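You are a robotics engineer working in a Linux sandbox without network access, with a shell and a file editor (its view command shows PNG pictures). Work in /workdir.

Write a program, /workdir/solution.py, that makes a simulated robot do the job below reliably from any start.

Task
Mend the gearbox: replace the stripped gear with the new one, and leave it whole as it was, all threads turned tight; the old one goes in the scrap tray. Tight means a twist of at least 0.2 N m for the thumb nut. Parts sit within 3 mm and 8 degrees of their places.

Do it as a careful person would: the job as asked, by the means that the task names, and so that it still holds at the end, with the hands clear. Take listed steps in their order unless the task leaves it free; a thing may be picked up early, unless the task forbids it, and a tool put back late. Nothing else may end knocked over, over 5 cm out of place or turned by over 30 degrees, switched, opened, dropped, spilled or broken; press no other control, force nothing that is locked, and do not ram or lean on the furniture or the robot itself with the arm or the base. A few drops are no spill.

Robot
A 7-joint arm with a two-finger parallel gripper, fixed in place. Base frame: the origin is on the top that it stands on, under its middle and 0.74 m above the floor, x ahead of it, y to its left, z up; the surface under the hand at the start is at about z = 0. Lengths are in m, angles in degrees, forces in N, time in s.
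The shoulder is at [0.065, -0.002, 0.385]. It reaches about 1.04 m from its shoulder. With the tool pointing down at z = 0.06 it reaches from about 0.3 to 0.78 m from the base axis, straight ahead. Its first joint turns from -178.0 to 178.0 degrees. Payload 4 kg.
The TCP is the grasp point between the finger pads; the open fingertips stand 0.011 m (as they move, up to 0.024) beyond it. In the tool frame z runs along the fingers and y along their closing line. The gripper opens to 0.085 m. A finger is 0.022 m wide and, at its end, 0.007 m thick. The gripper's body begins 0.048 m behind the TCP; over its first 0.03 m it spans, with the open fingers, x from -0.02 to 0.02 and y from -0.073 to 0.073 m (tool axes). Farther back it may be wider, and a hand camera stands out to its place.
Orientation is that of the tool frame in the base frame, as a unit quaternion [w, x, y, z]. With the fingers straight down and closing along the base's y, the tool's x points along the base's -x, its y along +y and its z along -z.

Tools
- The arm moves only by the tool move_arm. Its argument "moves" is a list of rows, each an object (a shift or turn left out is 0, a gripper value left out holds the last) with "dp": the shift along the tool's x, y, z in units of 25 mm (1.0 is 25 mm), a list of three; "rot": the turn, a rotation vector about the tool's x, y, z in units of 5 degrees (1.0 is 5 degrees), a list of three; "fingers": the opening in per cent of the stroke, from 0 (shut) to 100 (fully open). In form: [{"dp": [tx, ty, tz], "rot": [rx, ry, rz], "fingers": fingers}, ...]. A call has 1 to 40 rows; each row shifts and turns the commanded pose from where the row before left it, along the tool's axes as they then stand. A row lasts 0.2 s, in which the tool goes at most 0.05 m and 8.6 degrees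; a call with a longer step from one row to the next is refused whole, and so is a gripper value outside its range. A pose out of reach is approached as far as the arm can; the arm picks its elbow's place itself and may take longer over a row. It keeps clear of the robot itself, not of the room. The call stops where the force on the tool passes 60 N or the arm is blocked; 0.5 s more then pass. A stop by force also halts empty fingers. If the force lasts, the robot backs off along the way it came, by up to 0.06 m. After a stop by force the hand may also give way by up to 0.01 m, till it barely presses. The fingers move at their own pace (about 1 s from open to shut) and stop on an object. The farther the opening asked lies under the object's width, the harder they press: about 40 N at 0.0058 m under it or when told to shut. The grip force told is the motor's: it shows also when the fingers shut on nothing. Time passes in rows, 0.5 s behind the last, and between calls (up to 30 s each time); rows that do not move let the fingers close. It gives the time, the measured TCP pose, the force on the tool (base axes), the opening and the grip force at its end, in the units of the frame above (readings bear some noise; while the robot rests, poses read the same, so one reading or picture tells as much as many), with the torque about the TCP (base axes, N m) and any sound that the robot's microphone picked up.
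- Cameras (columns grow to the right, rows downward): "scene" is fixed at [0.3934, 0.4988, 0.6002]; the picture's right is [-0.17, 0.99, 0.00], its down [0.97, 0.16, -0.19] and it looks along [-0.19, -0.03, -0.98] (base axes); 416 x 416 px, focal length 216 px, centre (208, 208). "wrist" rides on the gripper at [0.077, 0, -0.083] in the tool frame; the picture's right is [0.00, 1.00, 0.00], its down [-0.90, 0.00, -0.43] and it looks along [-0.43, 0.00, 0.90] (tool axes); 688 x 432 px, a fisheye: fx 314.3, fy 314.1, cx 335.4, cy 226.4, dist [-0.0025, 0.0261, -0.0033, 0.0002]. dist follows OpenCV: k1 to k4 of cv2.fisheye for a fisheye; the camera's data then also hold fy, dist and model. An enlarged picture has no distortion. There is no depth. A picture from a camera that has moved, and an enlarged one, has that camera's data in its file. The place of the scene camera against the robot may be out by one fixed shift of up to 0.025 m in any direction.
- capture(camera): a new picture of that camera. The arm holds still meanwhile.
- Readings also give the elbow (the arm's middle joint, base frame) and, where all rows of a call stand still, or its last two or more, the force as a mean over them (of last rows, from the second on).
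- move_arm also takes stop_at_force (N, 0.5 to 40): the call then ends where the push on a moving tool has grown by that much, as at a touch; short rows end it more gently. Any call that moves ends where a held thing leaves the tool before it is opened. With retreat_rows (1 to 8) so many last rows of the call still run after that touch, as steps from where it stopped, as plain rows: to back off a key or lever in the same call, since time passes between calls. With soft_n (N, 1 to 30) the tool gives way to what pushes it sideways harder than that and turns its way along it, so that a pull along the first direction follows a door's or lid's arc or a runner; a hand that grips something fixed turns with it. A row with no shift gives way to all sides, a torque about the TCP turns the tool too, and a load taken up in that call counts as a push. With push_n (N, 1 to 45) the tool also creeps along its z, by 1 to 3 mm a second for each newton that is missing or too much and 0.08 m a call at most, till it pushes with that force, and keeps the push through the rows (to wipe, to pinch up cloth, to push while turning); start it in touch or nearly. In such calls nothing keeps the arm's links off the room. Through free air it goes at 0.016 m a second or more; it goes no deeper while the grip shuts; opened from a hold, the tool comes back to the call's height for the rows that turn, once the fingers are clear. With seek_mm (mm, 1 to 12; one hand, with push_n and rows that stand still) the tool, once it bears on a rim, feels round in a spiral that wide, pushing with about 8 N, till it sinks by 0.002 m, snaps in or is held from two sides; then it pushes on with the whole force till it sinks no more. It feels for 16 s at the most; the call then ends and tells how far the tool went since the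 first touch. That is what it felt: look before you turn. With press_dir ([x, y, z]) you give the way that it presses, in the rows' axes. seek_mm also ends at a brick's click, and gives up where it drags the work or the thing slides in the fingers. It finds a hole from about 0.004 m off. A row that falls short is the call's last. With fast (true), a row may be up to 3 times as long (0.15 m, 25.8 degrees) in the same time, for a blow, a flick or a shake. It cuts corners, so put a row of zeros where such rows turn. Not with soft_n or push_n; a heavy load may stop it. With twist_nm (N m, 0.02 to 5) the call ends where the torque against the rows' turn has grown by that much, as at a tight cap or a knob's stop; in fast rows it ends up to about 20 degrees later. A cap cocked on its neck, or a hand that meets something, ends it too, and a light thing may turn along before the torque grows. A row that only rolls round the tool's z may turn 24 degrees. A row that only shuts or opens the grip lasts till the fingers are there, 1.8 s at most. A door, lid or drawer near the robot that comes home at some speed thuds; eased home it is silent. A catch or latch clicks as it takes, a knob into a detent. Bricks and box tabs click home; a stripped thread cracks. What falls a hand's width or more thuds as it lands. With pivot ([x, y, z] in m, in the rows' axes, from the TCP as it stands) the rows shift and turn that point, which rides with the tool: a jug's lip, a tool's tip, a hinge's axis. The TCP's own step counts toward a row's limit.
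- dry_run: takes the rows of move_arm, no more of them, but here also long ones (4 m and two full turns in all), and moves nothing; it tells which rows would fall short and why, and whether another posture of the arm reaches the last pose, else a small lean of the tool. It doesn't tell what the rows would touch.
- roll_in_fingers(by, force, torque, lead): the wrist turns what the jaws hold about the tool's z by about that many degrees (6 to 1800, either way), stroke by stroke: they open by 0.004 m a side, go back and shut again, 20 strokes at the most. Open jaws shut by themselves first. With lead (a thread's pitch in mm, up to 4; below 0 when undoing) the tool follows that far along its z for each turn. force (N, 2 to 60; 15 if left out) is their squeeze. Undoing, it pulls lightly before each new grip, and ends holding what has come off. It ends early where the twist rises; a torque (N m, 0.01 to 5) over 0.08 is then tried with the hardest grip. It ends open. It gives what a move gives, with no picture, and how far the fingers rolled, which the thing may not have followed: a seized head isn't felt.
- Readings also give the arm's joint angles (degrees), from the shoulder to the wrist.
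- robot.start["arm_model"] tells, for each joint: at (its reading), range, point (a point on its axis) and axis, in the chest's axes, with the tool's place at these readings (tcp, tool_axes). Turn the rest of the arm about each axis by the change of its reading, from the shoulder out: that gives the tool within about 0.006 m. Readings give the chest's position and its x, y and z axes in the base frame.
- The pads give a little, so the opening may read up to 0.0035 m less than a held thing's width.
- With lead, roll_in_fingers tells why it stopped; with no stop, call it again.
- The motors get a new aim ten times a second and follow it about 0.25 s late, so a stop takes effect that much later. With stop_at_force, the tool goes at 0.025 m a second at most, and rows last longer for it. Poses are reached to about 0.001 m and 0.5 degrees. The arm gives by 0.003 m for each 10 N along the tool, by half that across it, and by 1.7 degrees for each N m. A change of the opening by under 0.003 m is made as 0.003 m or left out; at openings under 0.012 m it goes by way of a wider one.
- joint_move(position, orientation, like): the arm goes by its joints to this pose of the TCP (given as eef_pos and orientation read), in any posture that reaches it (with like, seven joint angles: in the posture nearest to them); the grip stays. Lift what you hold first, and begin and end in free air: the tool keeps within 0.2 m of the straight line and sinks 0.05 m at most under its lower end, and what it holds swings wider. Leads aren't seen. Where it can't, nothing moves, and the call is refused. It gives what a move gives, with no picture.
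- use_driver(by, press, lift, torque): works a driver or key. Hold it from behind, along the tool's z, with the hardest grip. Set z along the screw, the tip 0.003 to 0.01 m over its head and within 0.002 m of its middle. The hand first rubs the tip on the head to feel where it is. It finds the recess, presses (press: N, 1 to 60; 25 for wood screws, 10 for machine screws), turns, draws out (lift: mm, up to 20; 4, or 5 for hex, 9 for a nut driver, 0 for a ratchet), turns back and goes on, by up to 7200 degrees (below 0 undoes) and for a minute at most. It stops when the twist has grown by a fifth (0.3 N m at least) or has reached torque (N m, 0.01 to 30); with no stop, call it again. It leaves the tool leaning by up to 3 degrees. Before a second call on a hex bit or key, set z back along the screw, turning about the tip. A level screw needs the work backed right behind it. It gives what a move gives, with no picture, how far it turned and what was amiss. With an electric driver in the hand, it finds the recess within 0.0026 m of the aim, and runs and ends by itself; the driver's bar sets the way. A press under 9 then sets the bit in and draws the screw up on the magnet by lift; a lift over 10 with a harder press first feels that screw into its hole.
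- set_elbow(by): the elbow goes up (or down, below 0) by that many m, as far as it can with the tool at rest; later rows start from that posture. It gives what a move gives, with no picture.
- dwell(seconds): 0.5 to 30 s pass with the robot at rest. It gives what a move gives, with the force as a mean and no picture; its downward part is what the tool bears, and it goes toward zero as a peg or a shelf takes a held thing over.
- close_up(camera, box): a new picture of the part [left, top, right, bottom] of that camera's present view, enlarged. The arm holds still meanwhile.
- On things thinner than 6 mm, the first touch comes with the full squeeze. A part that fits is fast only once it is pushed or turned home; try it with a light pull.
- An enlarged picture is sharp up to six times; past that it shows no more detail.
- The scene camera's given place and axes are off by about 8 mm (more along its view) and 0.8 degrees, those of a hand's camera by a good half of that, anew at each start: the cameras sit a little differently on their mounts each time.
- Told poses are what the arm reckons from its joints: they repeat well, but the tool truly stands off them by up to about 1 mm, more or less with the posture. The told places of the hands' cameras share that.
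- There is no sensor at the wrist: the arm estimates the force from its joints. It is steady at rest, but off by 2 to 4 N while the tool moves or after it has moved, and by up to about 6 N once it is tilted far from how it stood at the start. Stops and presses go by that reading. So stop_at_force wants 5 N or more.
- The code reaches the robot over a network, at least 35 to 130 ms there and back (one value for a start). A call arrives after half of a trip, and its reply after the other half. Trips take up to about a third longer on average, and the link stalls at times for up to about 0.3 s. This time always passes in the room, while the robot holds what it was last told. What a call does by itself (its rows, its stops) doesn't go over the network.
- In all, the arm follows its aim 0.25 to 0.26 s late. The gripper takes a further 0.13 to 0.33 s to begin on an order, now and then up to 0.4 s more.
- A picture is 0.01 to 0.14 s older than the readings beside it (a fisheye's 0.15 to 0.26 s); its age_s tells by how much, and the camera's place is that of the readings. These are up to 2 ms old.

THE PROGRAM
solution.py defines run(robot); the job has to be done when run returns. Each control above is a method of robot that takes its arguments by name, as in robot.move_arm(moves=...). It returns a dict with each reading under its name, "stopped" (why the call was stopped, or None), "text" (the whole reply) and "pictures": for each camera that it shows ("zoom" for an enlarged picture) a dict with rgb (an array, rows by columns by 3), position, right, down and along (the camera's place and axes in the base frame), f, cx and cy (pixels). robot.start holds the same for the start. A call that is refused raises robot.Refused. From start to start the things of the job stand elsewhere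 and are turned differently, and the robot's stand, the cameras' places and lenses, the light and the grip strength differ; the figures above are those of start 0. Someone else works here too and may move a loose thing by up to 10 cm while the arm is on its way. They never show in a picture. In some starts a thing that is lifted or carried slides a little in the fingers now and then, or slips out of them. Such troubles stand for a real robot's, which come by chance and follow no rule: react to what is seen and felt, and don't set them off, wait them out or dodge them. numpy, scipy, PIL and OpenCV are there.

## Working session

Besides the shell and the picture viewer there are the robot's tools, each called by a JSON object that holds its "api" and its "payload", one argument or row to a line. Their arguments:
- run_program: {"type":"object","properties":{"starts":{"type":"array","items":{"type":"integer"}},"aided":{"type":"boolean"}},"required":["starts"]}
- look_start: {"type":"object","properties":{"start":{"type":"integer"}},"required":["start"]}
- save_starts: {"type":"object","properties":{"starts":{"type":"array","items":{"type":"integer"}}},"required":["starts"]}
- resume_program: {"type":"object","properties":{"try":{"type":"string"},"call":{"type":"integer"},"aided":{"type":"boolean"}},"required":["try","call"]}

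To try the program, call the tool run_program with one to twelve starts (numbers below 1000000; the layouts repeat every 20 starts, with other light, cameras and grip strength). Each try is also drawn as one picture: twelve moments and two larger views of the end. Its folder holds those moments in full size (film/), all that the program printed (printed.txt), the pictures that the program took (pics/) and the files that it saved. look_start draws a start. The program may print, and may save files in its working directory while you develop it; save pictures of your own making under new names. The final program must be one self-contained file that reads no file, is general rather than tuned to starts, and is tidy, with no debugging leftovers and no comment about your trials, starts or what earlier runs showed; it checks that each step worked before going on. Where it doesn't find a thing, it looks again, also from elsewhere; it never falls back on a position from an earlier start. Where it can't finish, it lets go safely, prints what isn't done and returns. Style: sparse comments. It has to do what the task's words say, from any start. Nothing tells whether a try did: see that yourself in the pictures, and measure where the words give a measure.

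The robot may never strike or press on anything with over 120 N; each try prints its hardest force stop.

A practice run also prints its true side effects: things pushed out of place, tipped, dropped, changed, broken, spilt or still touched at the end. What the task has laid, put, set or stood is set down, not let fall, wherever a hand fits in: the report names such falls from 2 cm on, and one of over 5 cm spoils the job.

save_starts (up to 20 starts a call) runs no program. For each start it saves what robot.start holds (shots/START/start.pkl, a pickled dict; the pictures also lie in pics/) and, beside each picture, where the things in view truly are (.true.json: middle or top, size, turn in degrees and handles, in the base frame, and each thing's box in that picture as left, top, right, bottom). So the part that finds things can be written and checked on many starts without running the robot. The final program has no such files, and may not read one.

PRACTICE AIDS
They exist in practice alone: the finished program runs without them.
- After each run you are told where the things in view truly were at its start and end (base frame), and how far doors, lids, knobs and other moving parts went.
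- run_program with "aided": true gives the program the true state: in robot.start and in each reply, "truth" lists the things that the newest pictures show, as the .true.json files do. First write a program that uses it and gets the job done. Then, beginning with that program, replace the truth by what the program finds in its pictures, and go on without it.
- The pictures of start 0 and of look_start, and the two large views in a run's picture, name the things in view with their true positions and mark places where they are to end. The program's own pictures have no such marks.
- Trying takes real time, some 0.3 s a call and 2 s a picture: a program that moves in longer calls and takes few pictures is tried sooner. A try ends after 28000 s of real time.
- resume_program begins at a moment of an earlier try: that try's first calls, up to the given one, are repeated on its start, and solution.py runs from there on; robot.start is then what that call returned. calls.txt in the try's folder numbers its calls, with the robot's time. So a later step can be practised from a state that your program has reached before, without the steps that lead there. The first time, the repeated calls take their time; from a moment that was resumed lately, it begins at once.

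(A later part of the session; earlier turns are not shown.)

```bash
cd /workdir; ls dev runs | head -150; cat dev/w.sh dev/s.sh dev/l.sh dev/mk.sh
```

```text
dev:
base.py
e1.py
e2.py
e3.py
e4.py
e5.py
e6.py
e7.py
e8.py
ed.py
fix.pkl
h.py
l.sh
m.py
mk.sh
off.py
p0_head.py
p1_shapes.py
p2_vision.py
p3_arm.py
p4_bench.py
p5_job.py
s.sh
slips.py
t1.py
t10.py
t11.py
t12.py
t13.py
t14.py
t15.py
t16.py
t17.py
t18.py
t19.py
t2.py
t20.py
t21.py
t22.py
t23.py
t24.py
t25.py
t26.py
t27.py
t28.py
t29.py
t3.py
t30.py
t31.py
t4.py
t5.py
t6.py
t7.py
t8.py
t9.py
tl.py
w.sh
x1.py
x2.py
x3.py
x4.py
x5.py
x6.py
x7.py

runs:
002_start3
003_start3
004_start3
005_start1
005_start2
005_start3
006_start3
007_start1
007_start2
007_start3
008_start1
008_start2
009_start0
009_start10
009_start12
009_start13
009_start15
009_start16
009_start4
009_start6
009_start7
009_start9
010_start0
010_start13
010_start15
010_start18
010_start3
010_start7
011_start0
011_start13
011_start15
011_start18
011_start3
011_start7
012_start1
012_start14
012_start8
013_start0
013_start12
013_start13
013_start15
013_start16
013_start3
013_start4
013_start6
013_start7
013_start8
014_start0
014_start3
015_start10
015_start11
015_start17
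015_start18
015_start19
015_start2
015_start24
015_start32
015_start34
015_start35
015_start5
015_start9
016_start10
016_start11
016_start17
016_start18
016_start2
016_start24
016_start32
016_start34
016_start40
016_start46
016_start5
016_start9
018_start40
019_start40
020_start40
020_start41
020_start42
020_start43
020_start44
020_start45
020_start52
020_start53
#!/bin/bash
# w.sh run pattern before after [nth]: a window of the short log round the nth match
f=/workdir/runs/$1/log.txt; n=$(grep -n -E "$2" $f | sed -n "${5:-1}p" | cut -d: -f1)
sed -n "$((n-$3)),$((n+$4))p" $f | /workdir/dev/l.sh | sed -E -e 's/dguess \[[^]]*\] //; s/ yaw [-0-9.]* [0-9.]*s//; s/ Mz [-0-9.]*//; s/\{.stop_at_force.: [0-9]*\} //; s/<(pick|fetch|_stress|_st|_w)[a-z_<]*//; s/thumb nut/nut/; s/encoder disc/disc/; s/ gear//; s/^[0-9]+ [0-9]+ //; s/\.[0-9]( |\]|,)/\1/g; s/\. / /g; s/, / /g; s/stopped in row 1: //' | grep -v -E "^(rise<travel|travel<over|set_elbow)" | cut -c1-130
#!/bin/bash
# s.sh run_dir: only sightings, mishaps and grips
grep -E "SEE|PRINT|INJECT|close_on|descend|REFUSED|out of reach, .*row [0-9]* \(|untwist" "$@" | /workdir/dev/l.sh | sed -e 's/dguess \[[^]]*\] //; s/ yaw [-0-9.]* [0-9.]*s//; s/ F \[[^]]*\] Mz [-0-9.]*//; s/{.stop_at_force.: [0-9]*} //; s/<pick<fetch//; s/thumb nut/nut/' | cut -c1-150
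#!/bin/bash
sed -e 's/the commanded pose is now the measured one//; s/stopped in row [0-9]*: the force on the tool changed by as much as was as[a-z]*/TOUCH/; s/<_run_code.*_module[a-z_]*//; s/<_run_[a-z_<]*//; s/<_r[a-z_]* / /; s/<_ / /; s/  */ /g; s/\[ /[/g; s/ ]/]/g' "$@"
#!/bin/bash
# mk.sh [extra files]: build solution.py from the parts
cd /workdir/dev; cat p0_head.py p1_shapes.py p2_vision.py p3_arm.py p4_bench.py p5_job.py "$@" > ../solution.py; python3 -m py_compile ../solution.py && wc -l ../solution.py
```

```bash
cd /workdir; cat dev/p0_head.py dev/p3_arm.py dev/p4_bench.py
```

```text
"""Replaces the stripped gear of the gearbox. Lengths are in mm, angles in degrees."""
from collections import Counter
from contextlib import suppress
from dataclasses import dataclass, replace
from functools import lru_cache, partial
from itertools import product

import cv2
import numpy as np
from scipy import ndimage
from scipy.linalg import eigh
from scipy.optimize import least_squares
from scipy.spatial import KDTree
from scipy.spatial.transform import Rotation

UP = np.array([0.0, 0.0, 1.0])
FLAT = np.array([1.0, 1.0, 0.0])
SIDE = np.array([0.0, 1.0, 0.0])
norm = np.linalg.norm


class Trouble(Exception):
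    """A step did not work."""


class Dropped(Trouble):
    """The part is not in the fingers."""


class Stuck(Trouble):
    """The part does not follow the fingers."""


class Cramped(Trouble):
    """There is no room for the hand."""


def wrap(angle):
    return (angle + 180.0) % 360.0 - 180.0


def turn(axis, angle=1.0):
    return Rotation.from_rotvec(np.radians(angle) * np.asarray(axis, float)).as_matrix()


def rotvec(R):
    return np.degrees(Rotation.from_matrix(R).as_rotvec())


def heading(v):
    return np.degrees(np.arctan2(v[1], v[0]))


def toward(yaw):
    return turn(UP, yaw)[:, 0]


def about(yaw, steps):
    return [yaw + sign * step for step in steps for sign in ((1, -1) if step else (1,))]


def tilt_of(R):
    return np.degrees(np.arccos(np.clip(R[2, 2], -1, 1)))


def trued(R, axis, within_angle):
    """R, turned to have its z along the axis if it nearly has."""
    off = np.degrees(np.cross(R[:, 2], axis))
    return turn(off) @ R if R[:, 2] @ axis > np.cos(np.radians(within_angle)) else R


def hand(yaw, lean=0.0):
    """Tool axes with the camera toward yaw and the fingers leaning that way from straight down."""
    return turn(UP, yaw) @ np.diag([1.0, -1.0, -1.0]) @ turn(SIDE, lean)


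@dataclass
class Pose:
    p: np.ndarray
    R: np.ndarray

    def __call__(self, points):
        return np.asarray(points, float) @ self.R.T + self.p

    def local(self, points):
        return (np.asarray(points, float) - self.p) @ self.R

    def __matmul__(self, other):
        return Pose(self(other.p), self.R @ other.R)

    def inverse(self):
        return Pose(-self.p @ self.R, self.R.T)

    def shifted(self, by):
        return Pose(self.p + by, self.R)


def standing(p, yaw=0.0):
    return Pose(np.asarray(p, float), turn(UP, yaw))


# ---------------------------------------------------------------- arm

MAST = 85.0  # beyond this azimuth the elbow comes near the robot's mast


def yaw_of(tool):
    return heading(tool.R[:, 1]) + 90


def upright(tool):
    return Pose(tool.p, hand(yaw_of(tool)))


def fingers(gap):
    return {"fingers": min(100.0, gap / 0.85)}


def roll_rows(angle):
    """Rows that roll a downward tool counter-clockwise, seen from above."""
    n = int(abs(angle) / 23.5) + 1
    return [{"rot": [0, 0, -angle / n / 5]}] * n


class Arm:
    def __init__(self, robot):
        self.robot = robot
        self.fix = np.zeros(6)
        self.holding = 0.0
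        self.read(robot.start)
        model = robot.start["arm_model"]
        joints = 1000 * (np.array(model["point"] + [model["tcp"]]) + robot.start["chest position"])
        self.shoulder = joints[0] * FLAT + joints[1] * UP
        self.upper, self.fore, self.last = norm(np.diff(joints[1::2], axis=0), axis=1)
        self.lens = View(robot.start["pictures"]["wrist"], self.fix, self.pose)

    def read(self, reply):
        w, x, y, z = reply["orientation"]
        self.pose = self.aim = Pose(1000 * np.array(reply["eef_pos"]), Rotation.from_quat([x, y, z, w]).as_matrix())
        self.gap = 1000 * reply["opening"]
        self.joints = reply["joint angles"]
        self.force = np.array(reply["ft_force"])
        self.stopped = reply["stopped"] or ""
        if self.holding and ("left the tool" in self.stopped or self.gap < self.holding - 4):
            self.holding = 0.0
            raise Dropped("it slipped out of the fingers")

    def azimuth(self, p):
        return heading((p - self.shoulder).T)

    def distance(self, p):
        return norm((p - self.shoulder) * FLAT)

    def roll(self):
        wound = self.joints[4] + self.joints[6]
        return wound + wrap(yaw_of(self.pose) - self.azimuth(self.pose.p) - wound)

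    def posture(self, tool):
        """The joint angles for this pose with the elbow straight up."""
        wrist, u, f = tool([0, 0, -self.last]) - self.shoulder, self.upper, self.fore
        bend = np.arccos(np.clip((wrist @ wrist - u * u - f * f) / (2 * u * f), -1, 1))
        pitch = np.arctan2(norm(wrist[:2]), wrist[2]) - np.arctan2(f * np.sin(bend), u + f * np.cos(bend))
        pitch, bend = np.degrees([pitch, bend])
        R = (turn(UP, heading(wrist)) @ turn(SIDE, pitch + bend)).T @ tool.R
        return np.array([heading(wrist), pitch, 0, bend, -heading(R[:, 2]), tilt_of(R), heading(R[2])])

    def steep(self, tool):
        return tilt_of(-tool.R) > 30 and self.distance(tool.p) < 690

    def at_ease(self, tool):
        """Whether the arm comes down to this pose well away from its limits and from a straight wrist."""
        above, level = tool.shifted(120 * UP), upright(tool).R
        way = [tool, above] + [Pose(above.p, level @ turn(rotvec(level.T @ tool.R), share))
                               for share in (0, 0.2, 0.4, 0.7) if self.steep(tool)]
        q = np.array([self.posture(pose) for pose in way])
        if ((q[:, 0] > MAST + 10) & (q[:, 1] < 50)).any():
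            return False
        q = np.abs(q)
        if tilt_of(-tool.R) < 10:
            return q[1, 3] > 15 and abs(wrap(yaw_of(tool) - self.azimuth(tool.p))) < 150
        return ((q >= [0, 0, 0, 20, 0, 18, 0]) & (q < [170, 112, 1, 138, 110, 105, 164])).all()

    def send(self, rows, **options):
        for i in range(0, len(rows), 40):
            self.read(self.robot.move_arm(moves=rows[i:i + 40], **options))
            if self.stopped:
                break

    def rows(self, goal, step):
        start = self.aim
        swing = wrap(self.azimuth(goal.p) - self.azimuth(start.p))
        spin = wrap(yaw_of(goal) - self.azimuth(goal.p)) - self.roll() + swing
        rest = rotvec((turn(UP, spin) @ start.R).T @ goal.R)
        n = int(max(norm(goal.p - start.p) / step, (abs(spin) + norm(rest)) / 8)) + 1
        poses = [Pose(start.p + s * (goal.p - start.p), turn(UP, s * spin) @ start.R @ turn(rest, s))
                 for s in np.linspace(0, 1, n + 1)]
        return [{"dp": (a.local(b.p) / 25).tolist(), "rot": (rotvec(a.R.T @ b.R) / 5).tolist()}
                for a, b in zip(poses, poses[1:])]

    def go(self, goal, step=40, gap=None, rest=0, touch=None):
        """Goes straight to the goal. With touch, ends at that force and tells whether it did."""
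        for tries_left in (3, 2, 1, 0):
            rows = self.rows(goal, step) + [{}] * rest
            if gap is not None:
                rows[0].update(fingers(gap))
            self.send(rows, **({"stop_at_force": touch} if touch else {}))
            if "robot's body" not in self.stopped:
                break
            if not tries_left:
                raise Trouble("the arm is in its own way")
            self.read(self.robot.set_elbow(by=0.3 if self.joints[2] > 0 else -0.02))
        if self.stopped and touch:
            return True
        if self.stopped or norm(self.pose.p - goal.p) > 8:
            raise Trouble(f"the arm didn't get there: {self.stopped or 'out of reach'}")
        if norm(self.pose.p - goal.p) < 2:
            self.aim = Pose(goal.p + 0.4 * (self.pose.p - goal.p), goal.R @ turn(rotvec(goal.R.T @ self.pose.R), 0.4))
        return False

    def rise(self, z, **options):
        return z > self.pose.p[2] + 2 and self.go(self.aim.shifted(UP * (z - self.aim.p[2])), **options)

    def travel(self, goal, height, step=40, gap=None):
        """Goes to the goal by way of this height of the TCP; leans steeply only on the spot."""
        if norm((goal.p - self.pose.p) * FLAT) > 10 or norm(rotvec(goal.R.T @ self.pose.R)) > 10:
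            self.rise(height, step=step)
            if self.steep(self.aim):
                self.go(upright(self.aim))
            self.untwist()
            above = goal.shifted(UP * max(height - goal.p[2], 0))
            if self.steep(goal):
                self.go(upright(above), step, gap)
                self.raise_elbow()
            if goal.p[2] < height - 2:
                self.go(above, step, gap)
        self.go(goal, step, gap, rest=2)

    def untwist(self):
        """Turns a flipped forearm back, at a pose where the wrist is nearly straight and the hand hardly swings."""
        if abs(self.joints[4]) > 110:
            azimuth = self.azimuth(self.pose.p)
            tool = Pose(self.shoulder * FLAT + toward(azimuth) * 450 + UP * 300, hand(azimuth, 28))
            self.rise(300)
            self.send(self.rows(tool, 25))
            self.read(self.robot.joint_move(position=(tool.p / 1000).tolist(), like=self.posture(tool).tolist(),
                                            orientation=np.roll(Rotation.from_matrix(tool.R).as_quat(), 1).tolist()))

    def grip(self, gap):
        aim, self.holding = self.aim, 0.0
        self.send([fingers(gap)])
        if not self.stopped:
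            self.aim = aim

    def raise_elbow(self):
        if abs(self.joints[2]) > 15:
            self.read(self.robot.set_elbow(by=0.3))

    def picture(self):
        return View(self.robot.capture(camera="wrist")["pictures"]["wrist"], self.fix, self.pose, self.gap)

    def zoom(self, point, radius):
        self.lens.set_fix(self.fix)
        point = self.lens.tool(self.pose.local(point))
        size = np.array(self.lens.rgb.shape[1::-1])
        half = int(np.clip(self.lens.scale(point) * radius, 45, size.min() // 2))
        u, v = np.clip(self.lens.pixel(point), half, size - half).astype(int).tolist()
        reply = self.robot.close_up(camera="wrist", box=[u - half, v - half, u + half, v + half])
        return View(reply["pictures"]["zoom"], self.fix, self.pose, self.gap)


# ---------------------------------------------------------------- bench

MATCH = 0.27
SURVEY_HEIGHT = 370.0


class Bench:
    """What is known of the things on the bench, and the looking that keeps it so."""

    def __init__(self, arm):
        self.arm = arm
        self.gearbox = Thing("gearbox", CLOSED, "red", (70, 13, 0))
        self.tray = Thing("scrap tray", [Pan()], "red", (62, 52, 0))
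        self.old = Thing("stripped gear", GEAR, "yellow", (0, 0, 23), (-40, 34), (-160, -110), 59, 16)
        self.new = Thing("new gear", GEAR, "light", (0, 0, 23), (-40, 34), (-160, -110), 59, 16)
        self.black = Thing("black gear", BLACK, "dark", (0, 0, 25), (0, 43), (-80, -110), 52, 16)
        self.blue = Thing("blue gear", BLUE, "blue", (0, 0, 25), (40, 52), (0, -110), 33.5, 22)
        self.disc = Thing("encoder disc", DISC, "light", (0, 0, 24), (40, 70), (80, -110), 29, 18)
        self.bridge = Thing("bridge", BRIDGE, "red", (98, 13, 0), (0, 85), (0, -180), 27, 28)
        self.nuts = [Thing("thumb nut", NUT, "yellow", (0, 0, 11), (x, 89), (1.9 * x, -40), 27.5, 26.8)
                     for x in (-STUD_X, STUD_X)]
        self.fitted = self.nuts + [self.bridge, self.disc, self.blue, self.black, self.old]
        self.things = self.fitted + [self.new, self.tray]
        self.box = self.chart = self.yaw = None
        self.surveyed = False
        self.taken, self.mistaken, self.missed = [], [], []

    def seat(self, part):
        return self.box @ standing([part.seat[0], 0, part.seat[1]])

    def yaws(self, limit):
        return about(self.yaw, range(0, limit, 15))

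    def others(self, thing):
        return [t for t in self.things if t is not thing and t.pose is not None]

    def bodies(self, thing):
        return [(FRAME, self.box)] * bool(self.box) + [(t.solids, t.pose) for t in self.others(thing)]

    def first_views(self):
        arm = self.arm
        azimuth = min(arm.azimuth(arm.pose.p), MAST)
        for r, yaw, lean in ((340, 0, 10), (340, 50, 15), (340, -50, 15), (420, 0, 28), (340, 90, 20), (340, -90, 20)):
            yield Pose(arm.shoulder * FLAT + toward(azimuth) * r + UP * SURVEY_HEIGHT, hand(azimuth + yaw, lean))

    def views(self, centre, near=None):
        """Tool poses that overlook the bench round the centre; the first suits the point near best."""
        azimuth, r = self.arm.azimuth(centre), max(self.arm.distance(centre), 420)
        over = standing(self.arm.shoulder * FLAT + toward(azimuth) * r + UP * SURVEY_HEIGHT, azimuth)
        leans = (22, 0) if near is not None and over.local(near)[0] > 60 else (0, 22)
        return [Pose(over([0, y, 0]), hand(azimuth + yaw, lean)) for y, yaw, lean in
                ((0, 0, leans[0]), (0, 0, leans[1]), (120, -40, 15), (-120, 40, 15), (120, 60, 0), (-120, -60, 0))]

    def overlook(self, pose):
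        self.arm.travel(pose, 200 if self.box else 280, gap=85)
        self.arm.raise_elbow()
        view = self.arm.picture()
        if self.chart:
            self.chart.add(view)
        return view

    def over_box(self, view, point, margin):
        return bool(self.box) and PLATE.inside(self.box.local(view.on_level(view.pixel(point), 33)), margin)

    def covered(self, thing, point):
        return thing is not self.tray and any(t.distance(point) < 5 for t in self.others(thing))

    def guesses(self, thing, view, point, yaw=0.0):
        """The poses that the thing may have if it shows at this point of the view."""
        if thing is self.gearbox:
            return [Pose(point * FLAT, R) for R in thing.stances(yaw, False)]
        fallen = self.surveyed and thing is not self.tray
        turns = thing.stances(yaw, fallen) + (thing.stances(yaw + 90, False) if thing is self.tray else [])
        levels = [0, 33, 60, 88] if fallen and self.over_box(view, point, 25) else [0]
        levels += [t.pose(t.skin)[:, 2].max() for t in self.others(thing)
                   if fallen and t.pose.p[2] < 25 and t.distance(point) < 0]
        return [thing.resting(view.on_level(view.pixel(point), z + min(thing.middle[2], 12)) * FLAT + UP * z, R)
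                for z in levels for R in turns] + [self.seat(thing)] * fallen

    def on_bench(self, thing, point):
        if thing in (self.gearbox, self.tray):
            return True
        return abs(self.box.local(point)[1]) < 300 and self.chart.read(self.chart.unknown, point)[0] < 8

    def likely(self, thing, pose):
        """Whether the thing would stay in this pose: at rest on the bench, propped on something or lying on it."""
        low = pose.p[2] - thing.depth(pose.R)
        if low < -8 or any(norm(pose.p - at.p) < 7 and pose.R[:, 2] @ at.R[:, 2] > 0.95 for at in self.missed):
            return False
        if low < 6 and min(abs(tilt_of(pose.R) - rest) for rest in thing.rests) < 10:
            return True
        P = pose(np.vstack([thing.skin, thing.body]))
        P = P[np.any([within(solids, at.local(P), 5) for solids, at in self.bodies(thing)] + [P[:, 2] < -8], 0)]
        return len(P) > 0 and (low < 6 or norm((P.mean(0) - pose(thing.middle)) * FLAT) < 0.6 * thing.radius)

    def plausible(self, thing, view, pose, share):
        """Whether a match can be this thing: of its colour, outside the others, and not a lookalike behind it."""
        if thing is self.gearbox:
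            return share > MATCH
        body = pose(thing.body)
        if any(within(solids, at.local(body), -1.5).mean() > 0.25 for solids, at in self.bodies(thing)):
            return False
        alike = [view.pixel(t.pose(t.body)) for t in self.others(thing) if t.colour == thing.colour]
        behind = alike and (KDTree(np.vstack(alike)).query(view.pixel(body))[0] < 3 * view.scale(pose.p)).mean() > 0.5
        need = 0.52 if behind and thing.round or not self.likely(thing, pose) else MATCH + 0.07 * thing.round
        if view.ranges is not None and view.shows(body).mean() < 0.4:
            return False
        return share > need and off_colour(view, thing, pose) < 0.25 and self.on_bench(thing, pose.p)

    def spot(self, thing, view, near):
        """Looks for the thing in this view, enlarging the likely places one by one."""
        found = [(norm((point - near) * FLAT) / 500 - score, point, yaw, self.over_box(view, point, 8))
                 for score, point, yaw in blots(view, thing, 92 if thing is self.gearbox else 10)
                 if self.on_bench(thing, point) and all(norm((p - point) * FLAT) > 15 for p in self.mistaken)]
        found = sorted(found, key=lambda blot: blot[0] + blot[3] + 0.7 * self.covered(thing, blot[1]))[:5]
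        if self.surveyed and thing is not self.tray and norm((self.seat(thing).p - near) * FLAT) < 60:
            found.insert(2, (0, self.seat(thing)(thing.middle), self.yaw, True))
        for _, point, yaw, crowded in found:
            if crowded and (thing is self.tray or not self.surveyed):
                continue
            reach = 30 if thing in (self.tray, self.black) else 20
            close = self.arm.zoom(point, thing.radius + reach + 5)
            if self.surveyed:
                close.screen(self.bodies(thing), point)
            rise = 8 if crowded or not self.box else 4 if self.surveyed else 2
            tilt = 1 if thing in (self.gearbox, self.tray) else 8
            pose, share = recognise(close, thing, self.guesses(thing, view, point, yaw), reach, 1.0,
                                    [8, 8, rise, tilt, tilt, 3], partial(self.likely, thing))
            if self.plausible(thing, close, pose, share):
                thing.pose = thing.raised(pose)
                if thing is self.tray:
                    self.chart.explain(thing)
                return True
        return False

    def search(self, thing, near, views=None):
        thing.pose = None
        for pose in views or self.views(self.box.p, near):
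            if self.spot(thing, self.overlook(pose), near):
                return
        self.mistaken.clear()
        raise Trouble(f"the {thing.name} is not to be seen")

    def confirm(self, thing, reach=12, in_the_way=(), fallen=False):
        """Looks closely where the thing should be, from where the hand is, and mends its pose."""
        pose, middle = thing.pose, thing.pose(thing.middle)
        close = self.arm.zoom(middle, thing.radius + reach + 3)
        close.blocks += in_the_way
        guesses = [Pose(pose.p, turn(UP, a) @ pose.R) for a in about(0, [0] if thing.round else [0, 2, 4])]
        if fallen:
            close.screen(self.bodies(thing), middle)
            guesses += [thing.resting(middle * FLAT + UP * thing.level(pose), R)
                        for R in thing.stances(heading(pose.R[:, 0]), True)]
        tilt = 1 if thing is self.tray else 5
        pose, share = recognise(close, thing, guesses, reach, 0.8, [5, 5, 3, tilt, tilt, 3],
                                partial(self.likely, thing))
        seen = share > MATCH and off_colour(close, thing, pose) < 0.3
        thing.pose = thing.raised(Pose(pose.p, trued(trued(pose.R, UP, 4), -UP, 8))) if seen else None
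        return seen

    def find_gearbox(self):
        arm, gearbox = self.arm, self.gearbox
        self.search(gearbox, arm.pose.p, self.first_views())
        self.search(gearbox, gearbox.pose.p, self.views(gearbox.pose.p))
        centre, azimuth = gearbox.pose.p * FLAT, arm.azimuth(gearbox.pose.p)
        self.yaw = azimuth + wrap(2 * (heading(gearbox.pose.R[:, 0]) - azimuth)) / 2
        views = []
        for yaw, z in ((0, 200), (-100, 190), (100, 190), (0, 170)):
            arm.go(Pose(centre + UP * z, hand(self.yaw + yaw)), rest=2)
            views.insert(0, arm.zoom(centre + UP * 95, 130))
        arm.fix, box = calibrate(views, standing(centre, self.yaw), self.nuts[0])
        wheel = np.array([[-40 + 21 * np.cos(a), 21 * np.sin(a) * side, 41] for a in np.linspace(1, 2.1, 8)
                          for side in (-1, 1)])
        ends = [box, box @ standing(np.zeros(3), 180)]
        self.box = max(ends, key=lambda end: sum(
            (view.sample(view.log, view.pixel(end(wheel))[None]) @ [1, 0, -1]).sum() for view in views))
        self.chart = Chart(self.box)
        for part in self.fitted:
            part.pose = self.seat(part)

    def survey(self):
        for n, pose in enumerate(self.views(self.box.p)):
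            view = self.overlook(pose)
            missing = [t for t in (self.tray, self.new) if t.pose is None and not self.spot(t, view, self.box.p)]
            if n and not missing:
                self.surveyed = True
                return
        raise Trouble(f"the {missing[0].name} is not to be seen")

    def clear(self, tool, gap, part, margin, above):
        """Whether the hand comes down to this pose, by way of the one above, without meeting anything but the part."""
        P = tool(hand_points(gap))
        behind = P[(self.box.local(P)[:, 1] > 0) & (P[:, 2] < 280)]
        way = above.p - tool.p
        if P[:, 2].min() < 0.5 or any((behind[:, 2] + s[2] < 2.2 * (
                self.chart.read(self.chart.unknown, behind + s) + 3 * margin)).any() for s in (0 * way, way)):
            return False
        P = np.vstack([P + shift for shift in (0 * way, way / 3, way * 2 / 3, way, way + 30 * UP)])
        return not any(within(solids, pose.local(P[P[:, 2] < 115]), margin).any() for solids, pose in self.bodies(part))

    def places(self, part):
        """Free places for the part on the bench, the handiest first."""
        spots = floor_grid(np.zeros(3), 300)[::4, ::4].reshape(-1, 3)
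        spots = self.box(spots[np.abs(spots[:, 1]) < 185])
        row = [0] if part.round else np.linspace(-85, 85, 7)
        P = spots[:, None] + np.outer(row, self.box.R[:, 0])
        need = part.blot[1] + part.blot[2] + 24
        free = (self.chart.read(self.chart.free, P) > need).all(1)
        free &= ~FRAME[0].inside(self.box.local(P), need + 8).any(1)
        for thing in self.others(part):
            free &= (thing.distance(P) > max(need, 40)).all(1)
        for place in self.taken:
            free &= (norm(P - place, axis=-1) > need + 30).all(1)
        r = norm((spots - self.arm.shoulder) * FLAT, axis=1)
        local = self.box.local(spots)
        cost = norm(local[:, :2] - part.home, axis=1) + 200 * (local[:, 1] > 40)
        cost += 8 * np.maximum(self.arm.azimuth(spots) - MAST, 0)
        cost += 2 * np.maximum(400 - r, 0) + 2 * np.maximum(self.chart.read(self.chart.unknown, spots) + 125, 0)
        free &= (r > 310) & (r < 680)
        return spots[free][np.argsort(cost[free])]


def calibrate(views, box, nut):
    """The camera's true place on the hand and the gearbox's pose, from views all round it."""
    marks = []
    for view in views:
        for x in (-STUD_X, STUD_X):
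            guess = box @ standing([x, 0, nut.seat[1]])
            if view.shows(guess(nut.middle)[None], 25)[0]:
                pose, share = recognise(view, nut, [guess], 18, 0.6, [5, 5, 8, 1, 1, 1])
                if share > MATCH:
                    marks.append((view, [x, 0, nut.seat[1] + 17], view.pixel(pose([0, 0, 17]))))
    if len(marks) < len(views) + 1:
        raise Trouble("the gearbox's nuts are not clear to see")

    def place(x):
        slips = np.r_[0, 0, 0, x[9:]].reshape(-1, 3)
        for view, slip in zip(views, slips):
            view.set_fix(x[:6] + np.r_[slip, 0, 0, 0])
        return box @ standing([x[6], x[7], 0], x[8])

    def misses(x):
        pose = place(x)
        miss = [(view.pixel(pose(P)) - uv) / view.scale(pose(P)) for view, P, uv in marks]
        return np.r_[np.ravel(miss) / 0.3, x / sigma]

    sigma = np.r_[5, 5, 6, 0.5, 0.5, 0.5, 20, 20, 10, [0.4] * 3 * (len(views) - 1)]
    rough = least_squares(misses, np.zeros(len(sigma)), loss="soft_l1").x
    x, share, _ = refine(views, CLOSED, place, sigma, start=rough)
    if share < MATCH:
        raise Trouble("the gearbox doesn't look as it should")
    return x[:6], place(x)
```

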